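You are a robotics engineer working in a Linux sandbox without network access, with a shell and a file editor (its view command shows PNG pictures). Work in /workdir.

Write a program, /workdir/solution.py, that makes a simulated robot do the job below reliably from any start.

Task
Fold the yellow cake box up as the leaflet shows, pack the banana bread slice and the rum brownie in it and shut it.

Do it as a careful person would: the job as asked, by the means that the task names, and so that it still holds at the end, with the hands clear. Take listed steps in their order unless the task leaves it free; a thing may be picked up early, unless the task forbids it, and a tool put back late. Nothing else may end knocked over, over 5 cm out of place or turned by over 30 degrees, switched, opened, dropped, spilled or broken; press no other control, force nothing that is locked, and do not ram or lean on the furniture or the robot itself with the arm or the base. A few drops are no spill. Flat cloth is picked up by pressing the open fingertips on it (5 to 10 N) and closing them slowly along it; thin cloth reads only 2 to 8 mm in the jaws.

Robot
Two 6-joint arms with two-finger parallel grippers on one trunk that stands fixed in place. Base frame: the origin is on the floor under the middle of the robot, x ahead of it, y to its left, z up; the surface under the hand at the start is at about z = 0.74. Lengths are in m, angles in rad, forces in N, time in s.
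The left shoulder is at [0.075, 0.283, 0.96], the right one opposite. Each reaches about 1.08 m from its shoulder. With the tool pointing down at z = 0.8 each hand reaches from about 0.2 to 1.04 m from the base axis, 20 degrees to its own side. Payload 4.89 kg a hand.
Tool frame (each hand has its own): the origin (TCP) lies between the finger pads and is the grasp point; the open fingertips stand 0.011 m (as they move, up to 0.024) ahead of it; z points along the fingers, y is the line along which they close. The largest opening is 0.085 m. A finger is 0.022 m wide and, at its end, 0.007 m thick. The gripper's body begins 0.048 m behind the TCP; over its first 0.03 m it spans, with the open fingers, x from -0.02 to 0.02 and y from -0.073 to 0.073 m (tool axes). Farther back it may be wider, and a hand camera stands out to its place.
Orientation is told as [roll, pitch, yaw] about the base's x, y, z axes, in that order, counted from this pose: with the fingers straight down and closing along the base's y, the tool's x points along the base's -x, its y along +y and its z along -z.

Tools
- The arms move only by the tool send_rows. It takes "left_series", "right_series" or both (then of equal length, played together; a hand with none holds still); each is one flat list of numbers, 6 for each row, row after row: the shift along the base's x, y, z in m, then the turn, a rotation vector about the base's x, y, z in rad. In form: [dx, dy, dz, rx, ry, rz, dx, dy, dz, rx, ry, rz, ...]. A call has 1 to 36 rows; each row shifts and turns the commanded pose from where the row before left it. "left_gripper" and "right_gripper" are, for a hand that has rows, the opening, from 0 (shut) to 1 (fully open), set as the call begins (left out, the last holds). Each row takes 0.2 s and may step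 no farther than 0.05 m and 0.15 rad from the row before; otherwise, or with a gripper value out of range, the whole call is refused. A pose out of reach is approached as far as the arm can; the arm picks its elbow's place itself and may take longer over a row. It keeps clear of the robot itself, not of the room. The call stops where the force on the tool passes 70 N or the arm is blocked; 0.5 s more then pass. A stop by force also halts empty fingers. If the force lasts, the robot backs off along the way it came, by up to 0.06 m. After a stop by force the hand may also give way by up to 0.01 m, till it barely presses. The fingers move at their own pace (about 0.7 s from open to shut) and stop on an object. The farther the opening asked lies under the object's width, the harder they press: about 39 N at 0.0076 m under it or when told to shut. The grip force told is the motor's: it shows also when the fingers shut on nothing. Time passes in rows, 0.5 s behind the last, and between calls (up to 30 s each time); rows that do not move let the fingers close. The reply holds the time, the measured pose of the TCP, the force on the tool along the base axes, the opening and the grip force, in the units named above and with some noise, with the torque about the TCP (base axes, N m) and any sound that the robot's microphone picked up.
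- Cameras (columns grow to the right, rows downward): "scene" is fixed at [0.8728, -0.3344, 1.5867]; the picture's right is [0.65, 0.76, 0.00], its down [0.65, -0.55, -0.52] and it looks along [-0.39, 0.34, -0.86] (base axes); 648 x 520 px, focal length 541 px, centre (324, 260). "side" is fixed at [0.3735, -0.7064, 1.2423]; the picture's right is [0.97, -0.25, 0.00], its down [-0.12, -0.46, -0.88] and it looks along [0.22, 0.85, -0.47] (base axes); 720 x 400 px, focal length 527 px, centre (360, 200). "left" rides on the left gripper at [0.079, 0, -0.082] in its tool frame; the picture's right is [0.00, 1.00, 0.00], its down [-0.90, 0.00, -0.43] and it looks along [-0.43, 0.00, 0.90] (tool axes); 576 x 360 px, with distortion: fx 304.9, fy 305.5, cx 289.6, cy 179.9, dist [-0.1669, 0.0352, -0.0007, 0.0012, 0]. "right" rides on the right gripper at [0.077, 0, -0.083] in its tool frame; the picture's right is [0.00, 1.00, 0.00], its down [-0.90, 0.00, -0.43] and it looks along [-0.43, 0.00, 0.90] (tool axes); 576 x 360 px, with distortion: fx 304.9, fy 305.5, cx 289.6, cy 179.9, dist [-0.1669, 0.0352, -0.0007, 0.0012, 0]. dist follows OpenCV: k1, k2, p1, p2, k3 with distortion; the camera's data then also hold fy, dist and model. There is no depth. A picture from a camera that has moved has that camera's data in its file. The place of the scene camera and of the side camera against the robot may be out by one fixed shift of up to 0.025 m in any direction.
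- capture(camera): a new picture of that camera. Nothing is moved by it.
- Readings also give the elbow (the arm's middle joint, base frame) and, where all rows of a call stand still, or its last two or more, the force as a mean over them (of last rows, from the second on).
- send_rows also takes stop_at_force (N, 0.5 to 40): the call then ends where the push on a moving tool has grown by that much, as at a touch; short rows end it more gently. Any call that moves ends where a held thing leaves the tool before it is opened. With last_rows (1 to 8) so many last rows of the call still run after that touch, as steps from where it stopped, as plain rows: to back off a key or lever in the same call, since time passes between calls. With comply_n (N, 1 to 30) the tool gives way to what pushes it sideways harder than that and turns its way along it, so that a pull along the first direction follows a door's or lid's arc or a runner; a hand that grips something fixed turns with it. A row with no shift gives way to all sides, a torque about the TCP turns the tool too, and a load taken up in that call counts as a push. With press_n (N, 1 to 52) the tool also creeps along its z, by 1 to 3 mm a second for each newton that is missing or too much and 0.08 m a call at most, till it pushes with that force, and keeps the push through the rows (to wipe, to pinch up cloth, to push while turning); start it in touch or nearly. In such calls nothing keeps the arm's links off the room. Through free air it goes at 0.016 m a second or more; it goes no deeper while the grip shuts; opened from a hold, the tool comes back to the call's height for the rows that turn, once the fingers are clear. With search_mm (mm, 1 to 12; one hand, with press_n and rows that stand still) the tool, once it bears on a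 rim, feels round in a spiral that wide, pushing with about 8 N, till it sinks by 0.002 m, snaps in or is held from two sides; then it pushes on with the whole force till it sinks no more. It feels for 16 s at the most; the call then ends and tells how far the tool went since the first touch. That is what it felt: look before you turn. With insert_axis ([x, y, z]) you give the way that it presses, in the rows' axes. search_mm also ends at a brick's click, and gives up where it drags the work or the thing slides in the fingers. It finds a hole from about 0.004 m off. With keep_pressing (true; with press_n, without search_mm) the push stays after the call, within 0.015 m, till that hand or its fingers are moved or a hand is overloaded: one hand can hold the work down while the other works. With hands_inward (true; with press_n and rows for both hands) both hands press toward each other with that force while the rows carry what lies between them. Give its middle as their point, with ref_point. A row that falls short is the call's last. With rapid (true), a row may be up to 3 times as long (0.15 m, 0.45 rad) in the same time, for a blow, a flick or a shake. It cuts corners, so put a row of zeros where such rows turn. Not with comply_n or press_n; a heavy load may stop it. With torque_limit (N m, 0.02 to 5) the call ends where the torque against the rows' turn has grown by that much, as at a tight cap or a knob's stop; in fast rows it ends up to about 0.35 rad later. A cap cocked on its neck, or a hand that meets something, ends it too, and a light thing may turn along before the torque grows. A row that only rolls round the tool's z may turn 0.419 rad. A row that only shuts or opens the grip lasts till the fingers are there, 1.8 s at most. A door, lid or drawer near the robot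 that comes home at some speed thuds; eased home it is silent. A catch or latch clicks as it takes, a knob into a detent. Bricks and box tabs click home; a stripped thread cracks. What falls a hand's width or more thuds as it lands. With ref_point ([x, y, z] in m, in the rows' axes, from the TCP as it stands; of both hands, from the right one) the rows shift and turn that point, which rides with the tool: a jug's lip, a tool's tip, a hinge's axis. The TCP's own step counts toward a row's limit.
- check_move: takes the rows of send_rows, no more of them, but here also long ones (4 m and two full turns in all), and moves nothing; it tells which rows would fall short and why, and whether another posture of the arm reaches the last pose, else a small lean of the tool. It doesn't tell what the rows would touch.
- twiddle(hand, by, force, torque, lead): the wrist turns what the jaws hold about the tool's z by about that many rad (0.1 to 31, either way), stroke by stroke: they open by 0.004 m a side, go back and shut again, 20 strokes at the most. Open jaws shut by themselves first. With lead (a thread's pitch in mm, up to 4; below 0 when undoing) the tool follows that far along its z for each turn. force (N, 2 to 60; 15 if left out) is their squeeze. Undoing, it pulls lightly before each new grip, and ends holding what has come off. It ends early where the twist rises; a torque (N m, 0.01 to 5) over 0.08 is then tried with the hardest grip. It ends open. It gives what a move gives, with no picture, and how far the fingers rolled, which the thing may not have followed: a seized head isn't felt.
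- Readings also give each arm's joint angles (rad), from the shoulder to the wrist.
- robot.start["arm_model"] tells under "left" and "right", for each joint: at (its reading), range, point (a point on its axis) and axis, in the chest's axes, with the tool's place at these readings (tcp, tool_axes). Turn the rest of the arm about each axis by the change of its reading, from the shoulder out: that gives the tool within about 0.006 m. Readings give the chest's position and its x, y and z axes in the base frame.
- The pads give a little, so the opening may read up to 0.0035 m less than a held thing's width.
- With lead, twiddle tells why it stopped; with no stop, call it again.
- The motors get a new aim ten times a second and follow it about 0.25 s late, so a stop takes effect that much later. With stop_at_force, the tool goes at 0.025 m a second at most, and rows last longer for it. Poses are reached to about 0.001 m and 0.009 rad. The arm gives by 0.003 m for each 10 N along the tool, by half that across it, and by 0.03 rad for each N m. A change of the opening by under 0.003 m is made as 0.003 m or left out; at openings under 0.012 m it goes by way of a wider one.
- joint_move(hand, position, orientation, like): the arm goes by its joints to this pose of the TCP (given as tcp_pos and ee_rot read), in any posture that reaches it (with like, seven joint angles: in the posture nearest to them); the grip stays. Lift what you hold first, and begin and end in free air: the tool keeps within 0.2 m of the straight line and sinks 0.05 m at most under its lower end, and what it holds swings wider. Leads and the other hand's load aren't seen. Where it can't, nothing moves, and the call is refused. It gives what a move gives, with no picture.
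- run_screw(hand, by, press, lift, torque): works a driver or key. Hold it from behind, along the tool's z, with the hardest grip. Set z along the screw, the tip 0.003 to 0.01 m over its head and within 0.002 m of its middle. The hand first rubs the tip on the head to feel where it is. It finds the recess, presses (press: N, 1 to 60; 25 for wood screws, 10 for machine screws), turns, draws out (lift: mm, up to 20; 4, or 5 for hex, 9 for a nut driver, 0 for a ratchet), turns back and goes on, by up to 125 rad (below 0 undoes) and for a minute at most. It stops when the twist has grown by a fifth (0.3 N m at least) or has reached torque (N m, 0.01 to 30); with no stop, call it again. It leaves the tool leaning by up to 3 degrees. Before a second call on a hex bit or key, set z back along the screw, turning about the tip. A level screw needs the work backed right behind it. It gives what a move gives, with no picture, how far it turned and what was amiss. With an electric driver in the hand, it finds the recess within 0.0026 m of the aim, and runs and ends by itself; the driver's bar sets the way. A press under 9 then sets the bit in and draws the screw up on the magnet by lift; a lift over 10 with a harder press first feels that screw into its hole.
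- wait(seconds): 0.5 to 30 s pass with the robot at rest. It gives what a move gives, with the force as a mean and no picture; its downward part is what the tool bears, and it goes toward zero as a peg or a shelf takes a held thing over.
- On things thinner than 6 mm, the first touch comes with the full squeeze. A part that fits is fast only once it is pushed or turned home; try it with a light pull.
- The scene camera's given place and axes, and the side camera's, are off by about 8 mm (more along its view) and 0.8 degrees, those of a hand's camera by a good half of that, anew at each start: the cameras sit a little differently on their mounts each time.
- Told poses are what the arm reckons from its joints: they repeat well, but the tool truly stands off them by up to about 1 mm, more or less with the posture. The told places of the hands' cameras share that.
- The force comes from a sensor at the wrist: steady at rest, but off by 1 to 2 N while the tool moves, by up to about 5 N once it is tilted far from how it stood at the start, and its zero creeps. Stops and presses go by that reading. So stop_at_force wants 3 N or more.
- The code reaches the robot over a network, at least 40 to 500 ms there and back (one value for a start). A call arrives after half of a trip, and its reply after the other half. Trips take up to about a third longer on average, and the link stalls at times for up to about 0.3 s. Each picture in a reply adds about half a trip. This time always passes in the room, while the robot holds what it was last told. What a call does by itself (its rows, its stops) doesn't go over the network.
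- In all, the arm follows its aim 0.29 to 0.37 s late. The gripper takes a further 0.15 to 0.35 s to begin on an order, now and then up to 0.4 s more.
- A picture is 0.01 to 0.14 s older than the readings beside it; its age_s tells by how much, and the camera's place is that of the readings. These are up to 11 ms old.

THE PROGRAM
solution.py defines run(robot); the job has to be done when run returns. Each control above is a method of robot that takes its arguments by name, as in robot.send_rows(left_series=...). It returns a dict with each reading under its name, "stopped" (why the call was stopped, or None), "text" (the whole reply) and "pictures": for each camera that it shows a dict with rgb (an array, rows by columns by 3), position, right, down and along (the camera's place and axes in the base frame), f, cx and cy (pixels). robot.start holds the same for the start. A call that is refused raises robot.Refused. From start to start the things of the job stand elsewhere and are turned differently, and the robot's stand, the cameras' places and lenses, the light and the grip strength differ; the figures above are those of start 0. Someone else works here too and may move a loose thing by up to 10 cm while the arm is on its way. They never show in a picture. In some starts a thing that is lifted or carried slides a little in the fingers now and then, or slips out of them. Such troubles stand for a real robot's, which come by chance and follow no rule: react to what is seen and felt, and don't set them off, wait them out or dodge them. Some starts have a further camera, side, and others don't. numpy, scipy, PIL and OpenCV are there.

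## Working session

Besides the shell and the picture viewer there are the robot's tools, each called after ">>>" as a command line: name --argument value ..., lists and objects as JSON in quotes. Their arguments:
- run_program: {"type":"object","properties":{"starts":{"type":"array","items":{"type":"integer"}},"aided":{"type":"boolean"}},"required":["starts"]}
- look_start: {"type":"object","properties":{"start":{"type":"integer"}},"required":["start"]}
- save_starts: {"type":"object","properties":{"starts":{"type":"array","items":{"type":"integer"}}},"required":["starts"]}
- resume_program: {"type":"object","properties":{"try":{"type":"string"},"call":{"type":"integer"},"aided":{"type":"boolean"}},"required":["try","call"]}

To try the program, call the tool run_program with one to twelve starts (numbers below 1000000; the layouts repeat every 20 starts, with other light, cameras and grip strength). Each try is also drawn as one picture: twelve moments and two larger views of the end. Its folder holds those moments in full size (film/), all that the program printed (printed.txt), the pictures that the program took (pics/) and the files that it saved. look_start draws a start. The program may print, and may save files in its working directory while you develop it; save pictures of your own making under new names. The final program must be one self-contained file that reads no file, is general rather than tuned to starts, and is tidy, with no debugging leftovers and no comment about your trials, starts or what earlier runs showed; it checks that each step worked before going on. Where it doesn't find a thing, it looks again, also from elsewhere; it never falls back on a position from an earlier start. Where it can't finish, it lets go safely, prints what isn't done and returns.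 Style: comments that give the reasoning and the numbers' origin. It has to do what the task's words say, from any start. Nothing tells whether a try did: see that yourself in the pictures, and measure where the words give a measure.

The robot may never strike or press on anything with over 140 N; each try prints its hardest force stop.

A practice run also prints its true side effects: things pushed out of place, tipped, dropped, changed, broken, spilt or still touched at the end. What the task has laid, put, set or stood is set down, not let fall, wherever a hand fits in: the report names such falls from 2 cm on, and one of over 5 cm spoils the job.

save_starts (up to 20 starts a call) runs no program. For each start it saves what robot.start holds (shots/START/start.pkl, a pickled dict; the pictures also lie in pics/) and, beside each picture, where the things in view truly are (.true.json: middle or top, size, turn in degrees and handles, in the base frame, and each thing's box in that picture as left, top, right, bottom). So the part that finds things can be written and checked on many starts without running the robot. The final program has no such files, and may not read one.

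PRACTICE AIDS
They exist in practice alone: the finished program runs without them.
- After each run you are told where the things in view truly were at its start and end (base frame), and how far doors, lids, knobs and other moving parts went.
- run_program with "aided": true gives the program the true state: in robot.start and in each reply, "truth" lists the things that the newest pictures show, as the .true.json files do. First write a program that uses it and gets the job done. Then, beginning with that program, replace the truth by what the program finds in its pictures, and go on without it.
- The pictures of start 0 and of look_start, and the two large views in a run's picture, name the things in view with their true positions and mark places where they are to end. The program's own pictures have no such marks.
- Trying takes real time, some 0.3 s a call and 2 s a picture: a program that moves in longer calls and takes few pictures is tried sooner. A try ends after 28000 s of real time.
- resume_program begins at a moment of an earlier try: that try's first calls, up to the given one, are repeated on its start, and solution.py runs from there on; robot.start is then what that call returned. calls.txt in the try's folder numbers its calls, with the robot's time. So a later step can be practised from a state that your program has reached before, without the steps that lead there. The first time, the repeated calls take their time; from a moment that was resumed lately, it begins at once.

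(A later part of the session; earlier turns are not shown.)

View /workdir/runs/052_start7/film.png

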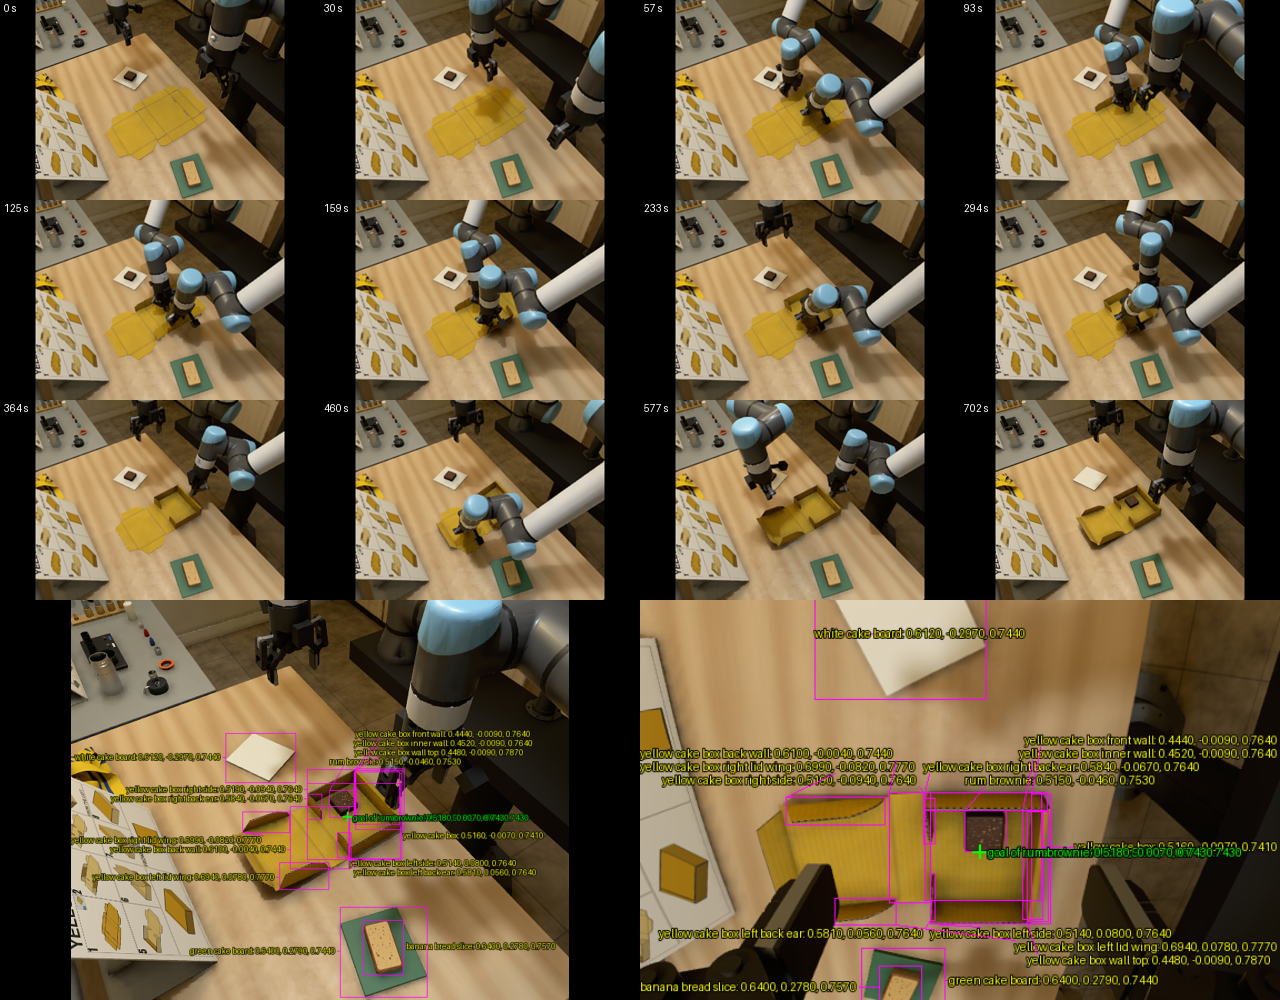

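```bash
cd /workdir; cat build.sh; wc -l src/*.py; cat src/g_job.py
```

```text
#!/bin/bash
# build.sh dev|final [extra dev file]
cd /workdir
python3 - "$@" <<'PY'
import sys,glob
s='\n\n'.join(open(f).read().rstrip()+'\n' for f in sorted(glob.glob('src/*.py')))
if sys.argv[1]=='dev':
    s+=open('dev/tail.py').read()+''.join(open(f).read() for f in sys.argv[2:])
compile(s,'solution.py','exec'); open('solution.py','w').write(s); print(len(s.splitlines()),'lines')
PY
   53 src/a_base.py
   73 src/b_model.py
  143 src/c_view.py
   97 src/d_table.py
   47 src/d_u_cakes.py
  128 src/e_arms.py
  109 src/f_shapes.py
  367 src/g_job.py
 1017 total
# ---------------------------------------------------------------- the job

# The fingers need 31 mm of bare table outside an edge that they scoop. Nearer than x = 415 the
# wrist meets the trunk while it rolls the front wall; beyond 520 the flap is out of reach.
ROOM = {hand: Need((380, 640), ((-38, 163 * s), (38, 163 * s))) for hand, s in SIGN.items()}
ROOM['front'] = Need((415, 640), ((-182, -28), (-182, 28)))
ROOM['flap'] = Need((370, 520), ((317, -58), (317, 0)))
ROOM.update({hand + ' wing': Need((370, 560), ((165, 151 * s), (225, 151 * s))) for hand, s in SIGN.items()})


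class Job:
    def __init__(self, robot):
        self.arms = Arms(robot)
        self.mounts = {hand: np.zeros(6) for hand in HANDS}
        self.place = vec(480, 0, 0)  # only where the search looks first
        self.angles = {}  # the panels that are folded, and by how much
        self.clearance = None

    # ---- moving and looking, in the box frame

    def go(self, hand, *poses, grip=None, **options):
        self.arms.move({hand: [pose.placed(self.place) for pose in poses]},
                       None if grip is None else {hand: grip}, **options)

    def force(self, hand):
        return self.arms.force(hand) @ rz(self.place[2])

    def picture(self, hand):
        return View(self.arms.robot.capture(camera=hand)['pictures'][hand], self.mounts[hand])

    def view_from(self, hand, eye, heading, lean):
        self.go(hand, tool_at(eye, facing(heading, lean), CAMERA), grip=OPEN, rest=1)
        return self.picture(hand)

    def stand_back(self, y=260):
        """Both hands high up beside the box, their cameras looking in."""
        self.arms.lift(HANDS, 130)
        level = vec(*self.place[:2], np.clip(self.place[2], -15, 15))
        self.arms.move({hand: [tool_at((30, y * s, 390), facing(90 * s), CAMERA).placed(level)]
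                        for hand, s in SIGN.items()}, dict.fromkeys(HANDS, OPEN), rest=1)

    def steady_panels(self):
        """The panels whose place follows from the box's alone."""
        flat = [name for name in PANELS if name != 'floor' and not folded(name, outline(name, 0), self.angles)[:, 2].any()]
        return flat + (['front', 'rim', 'left side', 'right side'] if 'inner' in self.angles else [])

    def locate(self):
        """Find the box anew, wherever it has got to."""
        for y in (260, 200, 340):
            self.stand_back(y)
            views = [self.picture(hand) for hand in HANDS]
            place, share = fit_box(views, self.place, self.angles, self.steady_panels())
            if share < 0.6:
                place = search_box(views, self.place, self.angles, np.arange(-75.0, 76, 3))
                place, share = fit_box(views, place, self.angles, self.steady_panels(), (14, 8, 4))
            if share > (0.25 if self.clearance is None else 0.5):
                self.place = place
                return views
        raise Failed('the box is not to be seen')

    def survey(self):
        """Map the table, and set the cameras' mounts right: views of the same edges from three
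        sides tell a camera's error from the box's place."""
        views = self.locate()
        for hand, s in SIGN.items():
            self.go(OTHER[hand], tool_at((0, -430 * s, 400), facing(-90 * s), CAMERA))
            views += [self.view_from(hand, (40, 190 * s, 300), 90 * s, 12),
                      self.view_from(hand, (-70, 30 * s, 330), 180, 0),
                      self.view_from(hand, (60, -90 * s, 340), -100 * s, -5)]
            self.go(hand, *(tool_at((0, 260 * s, 400), facing(heading), CAMERA) for heading in (180, 90 * s)))
        self.place, share = fit_box(views, self.place, self.angles, self.steady_panels(), (14, 8, 4, 3),
                                    list(self.mounts.values()))
        if share < 0.6:
            raise Failed('the pictures of the box do not agree')
        self.clearance = clearance_map(views, self.place, self.angles)

    def look_again(self, hand, names=None):
        """Measure the box from the working hand's side, now that the other hand holds it."""
        view = self.view_from(hand, (40, 190 * SIGN[hand], 300), 90 * SIGN[hand], 12)
        place, share = fit_box([view], self.place, self.angles, names or self.steady_panels(), (12, 6, 3))
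        if share < 0.45:
            raise Failed('the box is not where it was')
        self.place = place

    def hold(self, hand, pose, force=25):
        """25 N keep the box from sliding under the other hand's 10 N."""
        self.go(hand, pose.up(110), pose.up(10), grip=0)
        self.go(hand, pose.up(-1), step=4)
        self.arms.press(hand, force)

    # ---- making room

    def make_room(self, *needs):
        """Slide the box until the first of these needs is met."""
        needs = [ROOM[name] for name in needs]
        footprint = np.concatenate([folded(name, rim_samples(name, 14)[0], self.angles) for name in PANELS])
        footprint = footprint[(footprint[:, 2] < 12) | (footprint[:, 0] > 80), :2]
        for _ in range(4):
            now = needs[0].shortfall(self.clearance, self.place, footprint, 1)[0]
            if now == 0:
                return
            goal = choose_place(self.clearance, self.place, footprint, needs)
            if needs[0].shortfall(self.clearance, goal, footprint, 1)[0] > now - 1:
                return
            self.slide(goal)
            self.locate()

    def slide(self, goal):
        """Drag the box under both hands' fingertips. A panel rubs on the table at its corners, so
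        only fingers near opposite corners of the blank have the leverage to turn it."""
        far = 'left' if self.place[2] + goal[2] > 0 else 'right'
        s = SIGN[far]
        near_spot = (-25, -45 * s, CARD) if self.angles else (-58, -70 * s, CARD)
        fingers = {far: leaning_tip((232, 55 * s, CARD), 90 * s, 0 if self.place[0] > 540 else 8),
                   OTHER[far]: leaning_tip(near_spot, -90 * s, 8)}
        start = self.place
        # The fingers' give swallows the first 3 mm.
        goal = goal + np.append(3 * (goal - start)[:2] / max(np.linalg.norm((goal - start)[:2]), 3), 0)
        self.arms.move({hand: [pose.up(z).placed(start) for z in (110, 8)] for hand, pose in fingers.items()},
                       dict.fromkeys(HANDS, 0))
        self.arms.move({hand: [pose.up(-5.5).placed(start)] for hand, pose in fingers.items()}, step=3, rest=2)
        self.arms.move({hand: [pose.up(-5.5).placed(start + k * (goal - start)) for k in (0.25, 0.5, 0.75, 1)]
                        for hand, pose in fingers.items()}, step=6, rest=1)
        self.place = goal

    # ---- folding

    def get_under(self, hand, scoop):
        self.go(hand, scoop.beside(4, 110), scoop.beside(4, 8), grip=scoop.opening, rest=2)
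        free = self.force(hand)
        self.go(hand, scoop.beside(4, -2), step=3, rest=3)
        if (self.force(hand) - free)[2] > 13:
            raise Failed('the finger came down on something other than the table')
        touch = scoop.beside(4, 0)
        scoop.crease[2] = np.clip(self.arms.pose(hand).at[2] - TABLE - touch.at[2], -2, 1.5)
        outward = rz(scoop.heading)[:, 0]
        self.go(hand, *(scoop.beside(gap) for gap in (2, 0, -1.5, -scoop.bite)), rest=3)
        for _ in range(3):
            push = (self.force(hand) - free) @ outward
            if 7 < push < 14:
                break
            scoop.length -= np.clip((10 - push) / 3.5, -2, 2)
            self.go(hand, scoop.beside(-scoop.bite), rest=3)
        self.go(hand, *scoop.slip_under(), rest=1)

    def fold_side(self, hand):
        s = SIGN[hand]
        self.make_room(hand, OTHER[hand], 'front')
        self.hold(OTHER[hand], leaning_tip((0, -15 * s, CARD), -90 * s, 20))
        self.look_again(hand)
        scoop = Scoop((0, 86.5 * s), 90 * s, 45.3, 50, -s)
        self.get_under(hand, scoop)
        # A crease keeps half of its fold at once, and 0.59 of it when it is held for a while.
        self.go(hand, *scoop.arc(145), rest=1)
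        self.arms.wait(12)
        self.go(hand, *scoop.back(145, 60))
        self.angles[hand + ' side'] = 82

    def fold_ears(self, hand):
        self.hold(OTHER[hand], leaning_tip((0, -25 * SIGN[hand], CARD), -90 * SIGN[hand], 22))
        self.look_again(hand)
        # The front ear must lie close to the front wall, or the inner wall sweeps it into the box.
        for end, name, angle, seconds, kept in ((-1, 'front', 155, 0, 80), (1, 'back', 160, 12, 93)):
            start = behind_ear(hand, end, -28)
            self.go(hand, start.up(70), start, grip=0, step=25)
            self.go(hand, *(behind_ear(hand, end, a) for a in np.linspace(-28, angle, 20)[1:]), rest=2)
            if seconds:
                self.arms.wait(seconds)
            self.go(hand, *(behind_ear(hand, end, a) for a in np.linspace(angle, 55, 6)[1:]),
                    behind_ear(hand, end, 55).up(70), step=25)
            self.angles[f'{hand} {name} ear'] = kept

    def raise_front(self):
        self.make_room('front')
        self.hold('left', leaning_tip((30, 12, CARD), 90, 25))
        self.look_again('right')
        scoop = Scoop((-71.5, 0), 180, 95.3, 30)
        self.get_under('right', scoop)
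        self.go('right', *scoop.arc(95), rest=1)
        self.go('right', *scoop.back(95, 36), scoop.at(36).shift(-20, 0, 0), scoop.at(36).shift(-20, 0, 80))
        self.angles['front'] = 46

    def roll_front(self):
        """Roll the inner wall over the ears until its tabs click into the floor's slots."""
        self.hold('left', leaning_tip((30, 12, CARD), 90, 25))
        self.look_again('right')
        # Pushed as a whole, the roll would give at the rim's first crease and drag the ears in. So
        # the second crease is bent first, between the jaws; a crease that was bent once stays softer.
        self.go('right', fork(46, 48, 65).up(50), fork(46, 48, 65), grip=50)
        self.go('right', fork(46, 48), step=15, rest=1)
        self.go('right', fork(46, 48), grip=5, rest=5)
        bends = vec((46, 48), (30, 85), (18, 105), (14, 115), (14, 122))
        self.go('right', *(fork(*b) for b in np.concatenate(np.linspace(bends[:-1], bends[1:], 5, axis=1)[:, 1:])), rest=10)
        self.go('right', *(fork(*b) for b in np.linspace((14, 122), (42, 92), 7)[1:]), rest=1)
        self.go('right', fork(42, 92), grip=45, rest=4)
        self.go('right', fork(42, 92, 55))

        def push(front, rim, inner, lean):
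            return across(on_panel('inner', -157.3, front=front, rim=rim, inner=inner), lean, 45, -1)

        self.go('right', push(30, 0, 45, 42).up(40), push(30, 0, 45, 42))
        for bend in ((45, 0, 50, 42), (58, 2, 56, 42), (70, 4, 62, 42), (80, 6, 68, 40), (88, 8, 72, 35), (89, 12, 88, 22),
                     (89, 25, 90, 8), (89, 33, 90, 3), (89, 42, 90, 0), (89, 50, 90, 0), (89, 60, 90, 0)):
            self.go('right', push(*bend), step=5, swing=4, rest=2)
        for opening, x, z in ((30, -58, 20), (20, -63, 16), (14, -66, 14)):
            self.go('right', across((x, z), 0, opening), grip=opening, step=3, rest=4)
        # The pinch leaves the roll a little high; pressed down, its tabs find the slots.
        self.arms.lift(['left'], 100)
        self.arms.clicks = 0
        rim = leaning_tip((-68, 62, 54), 90, 38)
        self.go('left', rim.up(30), rim.up(6))
        self.go('left', rim.up(-2), step=3, rest=1)
        self.arms.press('left', 40)
        self.go('right', across((-68.2, 14), 0, 10), grip=0, rest=4)
        self.go('right', across((-68, 14), 0, 25), grip=25, rest=4)
        self.angles.update({name: 90 for name in PANELS if name in self.angles or name in ('rim', 'inner')})
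        print('clicks', self.arms.clicks)

    def hold_rim(self):
        """Raising the lid tips the tray, so it is held at its far end, and harder."""
        self.hold('left', tool_at((-73, 10, 48.2), facing(180, 12), (-6, 0, 24)), 40)

    def hold_lid(self, hand, x, y):
        """Press the lid down to the table; the tray rocks up meanwhile."""
        def on_lid(angle):
            return leaning_tip(folded('lid', (x, y, CARD), {'back': angle}), 90 * SIGN[hand], 20)

        self.go(hand, on_lid(40).up(70), on_lid(40), grip=0)
        self.go(hand, *(on_lid(angle) for angle in (30, 20, 10, 5)), step=8)
        self.go(hand, on_lid(0).up(-1), step=4)
        self.arms.press(hand, 25)

    def look_at_lid(self, hand):
        self.angles.update(back=0, lid=0)
        self.look_again(hand, [name for name in ('lid', 'flap', 'left wing', 'right wing') if not self.angles.get(name)])
        self.angles.update(back=22)

    def fold_back(self):
        """Fold the back wall up, then lay the lid down again: its wings and flap are folded on the table."""
        self.make_room('flap', 'right wing', 'left wing')
        self.hold_rim()
        self.look_again('right')
        scoop = Scoop((71.7, -30), 0, 214.8, 30)
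        self.get_under('right', scoop)
        self.go('right', *scoop.arc(108, 5)[::2], rest=1)
        self.go('right', *scoop.back(108, 45, 5), scoop.at(45, 5).shift(15, 0, 0), scoop.at(45, 5).shift(15, 0, 110))

        def before_lid(back):
            return tool_at(folded('lid', (142, -30, CARD), {'back': back}), facing(180, 10), FAR_EDGE)

        self.go('right', before_lid(66).up(200), before_lid(66), grip=0)
        self.go('right', *(before_lid(back) for back in np.linspace(66, 0, 12)), step=8, rest=20)
        self.go('right', *(before_lid(back) for back in (15, 30, 45)))
        self.angles['back'] = 22

    def fold_flap(self):
        self.make_room('flap', 'right wing', 'left wing')
        self.hold_lid('left', 180, 40)
        self.look_at_lid('right')
        scoop = Scoop((249.6, -30), 0, 36.9, 30)
        self.get_under('right', scoop)
        # Only just folded: the flap's spring is what later holds the lid shut.
        self.go('right', *scoop.arc(97, 3), rest=1)
        self.go('right', *scoop.back(97, 35, 3))
        self.angles['flap'] = 49

    def fold_wing(self, hand):
        s = SIGN[hand]
        self.make_room(hand + ' wing', OTHER[hand] + ' wing', 'flap')
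        self.hold_lid(OTHER[hand], 185, -30 * s)
        self.look_at_lid(hand)
        scoop = Scoop((195, 82 * s), 90 * s, 37.3, 30, -s)
        self.get_under(hand, scoop)
        # Kept at a little over 90 degrees, a wing finds its way inside the tray's side by itself.
        self.go(hand, *scoop.arc(166), rest=1)
        self.arms.wait(12)
        self.go(hand, *scoop.back(166, 70))
        self.angles[hand + ' wing'] = 96

    def raise_lid(self):
        self.hold_rim()
        self.look_again('right')
        start = self.angles['back'] - 2
        self.go('right', behind_lid(start, 0).shift(25, 0, 110), behind_lid(start, 0).shift(25, 0, 0), grip=0)
        self.go('right', *(behind_lid(back, back / 9) for back in np.linspace(start, 90, 12)),
                behind_lid(90, 30), behind_lid(90, 50, x=227), step=20, rest=25)
        self.go('right', *(behind_lid(back, 0.4 * back) for back in np.linspace(90, 40, 6)),
                behind_lid(40, 16).shift(15, 0, 60))
        self.angles.update(back=47, lid=25)

    def shut_lid(self):
        self.hold('left', tool_at((-69, 78, 48), ry(-25) @ facing(90, 20), (11, 3, 24)))
        self.look_again('right')
        start = over_lid(45, 25).shift(15, 0, 0)
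        self.go('right', start.up(70), start, grip=CAGE)
        self.go('right', *(over_lid(back, 0.42 * back + 6) for back in np.linspace(45, 90, 8)))
        self.go('right', over_lid(90, 48), over_lid(90, 56, 234.6), step=10)
        for x, z, lean in CAGE_PATH:
            self.go('right', across((x, z), lean, CAGE, 1, CAGE_Y), step=4, swing=3, rest=2)
            self.arms.robot.capture(camera='side') if 'side' in self.arms.robot.start['pictures'] and z < 60 else None
        self.arms.lift(['right'], 110)
        self.go('right', behind_lid(86, 68, 0, 216.6, -25), grip=0, rest=3)
        for lid in (80, 86, 90, 92):
            self.go('right', behind_lid(88, lid, 0, 216.6, -25), step=3, rest=2)
        self.angles.update(back=88, lid=92, flap=88)

    # ---- packing

    def find_cake(self, cake):
        for hand in HANDS if cake is BREAD else HANDS[::-1]:
            s = SIGN[hand]
            view = self.view_from(hand, (20, 380 * s, 300), 90 * s, -5)
            spot = cake.find(view, on_table(self.place, (20, 260 * s, 0)), 260, 8 + cake.size[2])
            if spot is not None:
                return hand, spot
        raise Failed(f'the {cake.name} is not to be seen')

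    def pack(self, cake):
        hand, spot = self.find_cake(cake)
        s = SIGN[hand]

        def grasp(spot, z):
            """Jaws across the cake's width, fingertips at z, turned as little as may be."""
            yaw = (spot[2] + 180 - 135 * s + 90) % 180 - 90 + 135 * s
            return tool_at((0, 0, z), facing(yaw), (0, 0, tip_ahead(47))).placed((*spot[:2], 0))

        over = grasp(spot, 0)
        self.arms.move({hand: [tool_at((*spot[:2], TABLE + 210), over.axes @ ry(15), CAMERA)]}, {hand: OPEN}, rest=1)
        spot = cake.find(self.picture(hand), spot, 30, 8 + cake.size[2])
        if spot is None:
            raise Failed(f'the {cake.name} has gone')
        self.arms.move({hand: [grasp(spot, 60), grasp(spot, 35)]}, {hand: 64}, rest=1)
        free = self.arms.force(hand)
        self.arms.move({hand: [grasp(spot, 13), grasp(spot, 5.5)]}, step=4, rest=3)
        ground = 8 if (self.arms.force(hand) - free)[2] > 3.5 else 0
        self.arms.move({hand: [grasp(spot, ground + 2.5)]}, step=4, rest=1)
        self.arms.move({hand: [grasp(spot, ground + 2.5)]}, {hand: 47}, rest=5)
        self.picture(hand)
        heading = 180 if cake is BREAD else 90 * s
        seat = tool_at((1.5, (24 if cake is BREAD else 39) * s, CARD + 2.5), facing(heading), (0, 0, tip_ahead(47)))
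        self.arms.move({hand: [grasp(spot, 62)]}, step=10, rest=1)
        self.picture(hand)
        self.go(hand, seat.up(57), step=20, rest=1)
        self.picture(hand)
        self.go(hand, seat.up(10), step=10)
        self.go(hand, seat, step=3, rest=1)
        self.go(hand, seat, grip=56, rest=4)
        self.go(hand, seat.up(70), step=12)


CAGE_PATH = ((-73, 113, -9), (-69.3, 100, -2.5), (-65.5, 83, 5), (-57, 69, 9), (-57.4, 59.4, 12), (-58, 57, 10), (-59, 57, 6),
             (-60, 57, 2), (-67, 58, 2))


def run(robot):
    job = Job(robot)
    try:
        job.survey()
        for step, *arguments in ((job.fold_side, 'right'), (job.fold_side, 'left'), (job.fold_ears, 'left'),
                                 (job.fold_ears, 'right'), (job.raise_front,), (job.roll_front,), (job.fold_back,),
                                 (job.fold_flap,), (job.fold_wing, 'right'), (job.fold_wing, 'left'), (job.raise_lid,),
                                 (job.pack, BREAD), (job.pack, BROWNIE), (job.shut_lid,)):
            step(*arguments)
            job.locate()
    except Failed as failure:
        print('Not done:', failure)
        job.arms.lift(HANDS, 150)
```

```bash
cd /workdir; cat src/a_base.py src/b_model.py src/c_view.py
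```

```text
"""Fold the yellow cake box, pack the two cakes and shut it.

Lengths are in mm and angles in degrees; they become m and rad only at the robot's interface.
The box frame has its origin on the table under the middle of the box's floor, x toward the
lid, y to the left and z up.
"""
import re

import cv2
import numpy as np
from scipy.optimize import least_squares
from scipy.spatial.transform import Rotation

HANDS = ('left', 'right')
SIGN = {'left': 1, 'right': -1}
OTHER = {'left': 'right', 'right': 'left'}
TABLE = 740.0


class Failed(Exception):
    """A step that could not be done."""


# ---------------------------------------------------------------- geometry

def vec(*values):
    return np.array(values, float)


def cos_sin(angle):
    return np.cos(np.radians(angle)), np.sin(np.radians(angle))


def turn(axis, angle):
    return Rotation.from_rotvec(np.radians(angle) * np.asarray(axis, float)).as_matrix()


def rx(angle):
    return turn((1, 0, 0), angle)


def ry(angle):
    return turn((0, 1, 0), angle)


def rz(angle):
    return turn((0, 0, 1), angle)


def on_table(place, points):
    """Points of a frame that lies on the table at place = (x, y, yaw), in the base frame."""
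    return np.asarray(points, float) @ rz(place[2]).T + (place[0], place[1], TABLE)


# ---------------------------------------------------------------- the blank

CARD = 3.0


def both_halves(left_half):
    return left_half + [(x, -y) for x, y in left_half[::-1]]


# Each panel of the flat blank: the panel it hangs on, a point of its crease, the direction
# (degrees) in which it leads away from the crease, and its outline. Measured on the blank.
PANELS = {
    'floor': (None, (0, 0), 0, both_halves([(-71.5, 86.5), (71.7, 86.5)])),
    'front': ('floor', (-71.5, 0), 180, both_halves([(-116.7, 88), (-71.5, 88)])),
    'rim': ('front', (-116.7, 0), 180, both_halves([(-123.3, 83.7), (-116.7, 83.7)])),
    'inner': ('rim', (-123.3, 0), 180, both_halves(
        [(-166.8, 30), (-169.6, 32), (-169.6, 65), (-166.8, 67), (-166.8, 81.4), (-123.3, 83.7)])),
    'back': ('floor', (71.7, 0), 0, both_halves([(71.7, 88), (116.6, 88)])),
    'lid': ('back', (116.6, 0), 0, both_halves([(116.6, 82), (249.6, 82)])),
    'flap': ('lid', (249.6, 0), 0, both_halves([(249.6, 77.5), (286.5, 65.5)])),
}
for _side, _s in SIGN.items():
    for _name, _parent, (_x, _y), _heading, _outline in (
            ('side', 'floor', (0, 86.5), 90, [(-68.2, 86.5), (-68.2, 131.8), (68.2, 131.8), (68.2, 86.5)]),
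            ('front ear', _side + ' side', (-68.2, 110), 180,
             [(-68.2, 89), (-127.4, 89), (-127.4, 120.5), (-105, 130.1), (-68.2, 130.1)]),
            ('back ear', _side + ' side', (68.2, 110), 0,
             [(68.2, 130.1), (99, 130.1), (119.7, 120.2), (119.7, 89), (68.2, 89)]),
            ('wing', 'lid', (186, 82), 90,
             [(121, 82), (130, 98.5), (144, 109.5), (164, 119.3), (228.5, 119.3), (243.5, 82)])):
        PANELS[f'{_side} {_name}'] = (_parent, (_x, _s * _y), _s * _heading,
                                      [(x, _s * y) for x, y in _outline][::_s])


def folded(name, points, angles):
    """Where points of a panel (x, y on the flat blank, z from its underside) are in the box frame."""
    points = np.asarray(points, float)
    while name != 'floor':
        parent, (x, y), heading, _ = PANELS[name]
        if angles.get(name):
            c, s = cos_sin(heading)
            crease = vec(x, y, CARD / 2)
            points = (points - crease) @ turn((s, -c, 0), angles[name]).T + crease
        name = parent
    return points


def outline(name, z=CARD):
    return np.array([(x, y, z) for x, y in PANELS[name][3]])


def faces(place, angles):
    """Both faces of every panel in the base frame, with points enough to follow a lens's distortion."""
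    for name in PANELS:
        for z in (0, CARD):
            corners = outline(name, z)
            ring = np.linspace(corners, np.roll(corners, -1, 0), 5, axis=1).reshape(-1, 3)
            yield on_table(place, folded(name, ring, angles))


def rim_samples(name, spacing=5.0):
    """Points along a panel's outline, clear of its corners, and the outward normals there."""
    corners = outline(name)
    points, normals = [], []
    for a, b in zip(corners, np.roll(corners, -1, 0)):
        length = np.linalg.norm(b - a)
        along = (b - a) / length
        for s in np.arange(3.0, length - 2.9, spacing):
            points.append(a + s * along)
            normals.append((-along[1], along[0], 0))
    return np.array(points), np.array(normals)


# ---------------------------------------------------------------- pictures

class View:
    """A picture with its camera. mount = the camera's true shift (mm) and turn (degrees) from
    its told place, in its own axes."""

    def __init__(self, picture, mount):
        self.picture = picture
        self.mount = mount
        self.rgb = picture['rgb'].astype(np.float32)
        self.axes = np.array([picture[k] for k in ('right', 'down', 'along')], float)
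        self.told = np.asarray(picture['position'], float) * 1000
        r, g, b = cv2.split(cv2.GaussianBlur(self.rgb, (0, 0), 0.7))
        # Shading cancels in this ratio: the card reads 0.75 to 1.1, the wood 0.25 to 0.55.
        self.yellow = 3 * (g - b) / (r + g + b + 20)

    def eye(self):
        return self.told + self.mount[:3] @ self.axes

    def project(self, points, mount=None):
        mount = self.mount if mount is None else mount
        p = self.picture
        d = ((points - self.told) @ self.axes.T - mount[:3]) @ turn(mount[3:], 1)
        depth = np.maximum(d[..., 2], 1.0)
        x, y = d[..., 0] / depth, d[..., 1] / depth
        k1, k2, p1, p2, k3 = p.get('dist', (0, 0, 0, 0, 0))
        r2 = x * x + y * y
        k = 1 + r2 * (k1 + r2 * (k2 + r2 * k3))
        x, y = x * k + 2 * p1 * x * y + p2 * (r2 + 2 * x * x), y * k + p1 * (r2 + 2 * y * y) + 2 * p2 * x * y
        return np.clip(np.stack([p['f'] * x + p['cx'], p.get('fy', p['f']) * y + p['cy']], -1) - 0.5, -3000, 3000)

    def inside(self, pixels, margin=2):
        """Which pixels are in the picture and clear of the corners where the hand's own open fingers show."""
        size = vec(*self.rgb.shape[1::-1])
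        slopes = (pixels - (self.picture['cx'], self.picture['cy'])) / self.picture['f']
        fingers = (np.abs(slopes[..., 0]) > 0.3) & (slopes[..., 1] > 0.13)
        return np.all((pixels >= margin) & (pixels <= size - 1 - margin), -1) & ~fingers

    def cover(self, place, angles):
        """The mask of the pixels that the box covers."""
        return paint(self.rgb.shape[:2], map(self.project, faces(place, angles)))

    def flatten(self, image, points):
        """The image's values at these points of the room, and which of them the picture shows."""
        pixels = self.project(points)
        return sample(image, pixels), self.inside(pixels)


def paint(shape, polygons):
    mask = np.zeros(shape, np.uint8)
    for polygon in polygons:
        cv2.fillPoly(mask, [np.round(polygon * 16).astype(np.int32)], 1, shift=4)
    return mask


def sample(image, pixels):
    pixels = pixels.astype(np.float32)
    return cv2.remap(image, pixels[..., 0], pixels[..., 1], cv2.INTER_LINEAR)


def card_edges(view, place, angles, names, reach):
    """Find the named panels' edges where they stand against something that isn't card.

    Returns, for each point that was found within reach pixels: the point in the box frame, the
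    pixel of the edge and the edge's normal in the picture; and how many were looked for.
    """
    points, beside, along = [], [], []
    for name in names:
        p, n = rim_samples(name)
        lower, upper = folded(name, p - (0, 0, CARD), angles), folded(name, p, angles)
        facing = np.sum((view.eye() - on_table(place, upper)) * ((upper - lower) @ rz(place[2]).T), 1) > 0
        p[~facing, 2] = 0
        points.append(folded(name, p, angles))
        beside.append(folded(name, p + n, angles))
        along.append(folded(name, p + np.cross(n, (0, 0, 1)), angles))
    points = np.concatenate(points)
    pixels, beside, along = (view.project(on_table(place, q))
                             for q in (points, np.concatenate(beside), np.concatenate(along)))
    normals = (along - pixels)[:, ::-1] * (1, -1)
    normals *= np.sign(np.sum(normals * (beside - pixels), 1))[:, None]
    normals /= np.maximum(np.linalg.norm(normals, axis=1), 1e-9)[:, None]
    outward = pixels[:, None] + vec(3.5, 6, 8)[:, None] * normals[:, None]
    clear = view.inside(outward).all(1) & view.inside(pixels - 6 * normals)
    clear &= sample(view.cover(place, angles), outward).max(1) == 0
    points, pixels, normals = points[clear], pixels[clear], normals[clear]
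    if not len(points):
        return points, pixels, normals, 0
    steps = np.arange(-reach - 5, reach + 5.01, 0.5)
    sideways = vec(-1.5, 0, 1.5)[:, None, None, None] * (normals[:, ::-1] * (1, -1))[:, None]
    lines = pixels[:, None] + steps[:, None] * normals[:, None] + sideways
    yellow = np.mean([sample(view.yellow, line) for line in lines], 0)
    colour = np.mean([sample(view.rgb, line) for line in lines], 0)
    drop = yellow[:, 6:-14] - yellow[:, 14:-6]
    found, edges = [], []
    for i, k in enumerate(drop.argmax(1) + 10):
        if drop[i, k - 10] < 0.18 or yellow[i, k - 9:k - 4].mean() < 0.65:
            continue
        # Unlike the ratio, this difference is linear across a blurred edge: its half height is the edge.
        card, ground = colour[i, k - 9:k - 5].mean(0), colour[i, k + 6:k + 10].mean(0)
        ratio = min((ground[1] + 6) / (ground[2] + 4), 2.2)
        level = (colour[i, k - 6:k + 7] - ground) @ (0, 1, -ratio)
        full = (card - ground) @ (0, 1, -ratio)
        if full > 15 and view.inside(lines[1, i, k + 10]):
            found.append(i)
            edges.append(steps[k - 6] - 0.25 + 0.5 * np.clip(level / full, 0, 1).sum())
    return points[found], pixels[found] + normals[found] * vec(*edges)[:, None], normals[found], len(points)


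def fit_box(views, place, angles, names, reaches=(12, 6, 3), mounts=()):
    """Refine the box's place by its edges, and with it the given camera mounts (in place).

    Returns the place and the share of the edge points that agree with it within a pixel.
    """
    spread = np.tile((5, 5, 5, 0.6, 0.6, 0.6), len(mounts))  # the told accuracy of a mount
    share = 0.0
    for reach in reaches:
        edges = [card_edges(view, place, angles, names, reach) for view in views]
        if sum(len(e[0]) for e in edges) < 12:
            return place, 0.0

        def misfit(x):
            trial = {id(m): x[3 + 6 * i:9 + 6 * i] for i, m in enumerate(mounts)}
            errors = [np.sum((view.project(on_table(x, points), trial.get(id(view.mount))) - pixels) * normals, 1)
                      for view, (points, pixels, normals, _) in zip(views, edges)]
            return np.concatenate(errors + [0.5 * x[3:] / spread])

        result = least_squares(misfit, np.concatenate([place, *mounts]), loss='cauchy',
                               f_scale=reach / 6, x_scale='jac', max_nfev=15)
        place = result.x[:3]
        for i, mount in enumerate(mounts):
            mount[:] = result.x[3 + 6 * i:9 + 6 * i]
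        share = (np.sum(np.abs(result.fun) < 1.0) - len(spread)) / sum(e[3] for e in edges)
    return place, share



def fit_angle(views, place, angles, name, candidates):
    """The panel's angle at which the box's silhouette best covers the yellow."""
    yellows = [np.clip((view.yellow - 0.65) * 8, -1, 1) * view.inside(np.indices(view.yellow.shape[::-1]).T)
               for view in views]
    return max(candidates, key=lambda angle: sum(
        np.sum(view.cover(place, {**angles, name: angle}) * yellow) for view, yellow in zip(views, yellows)))
```

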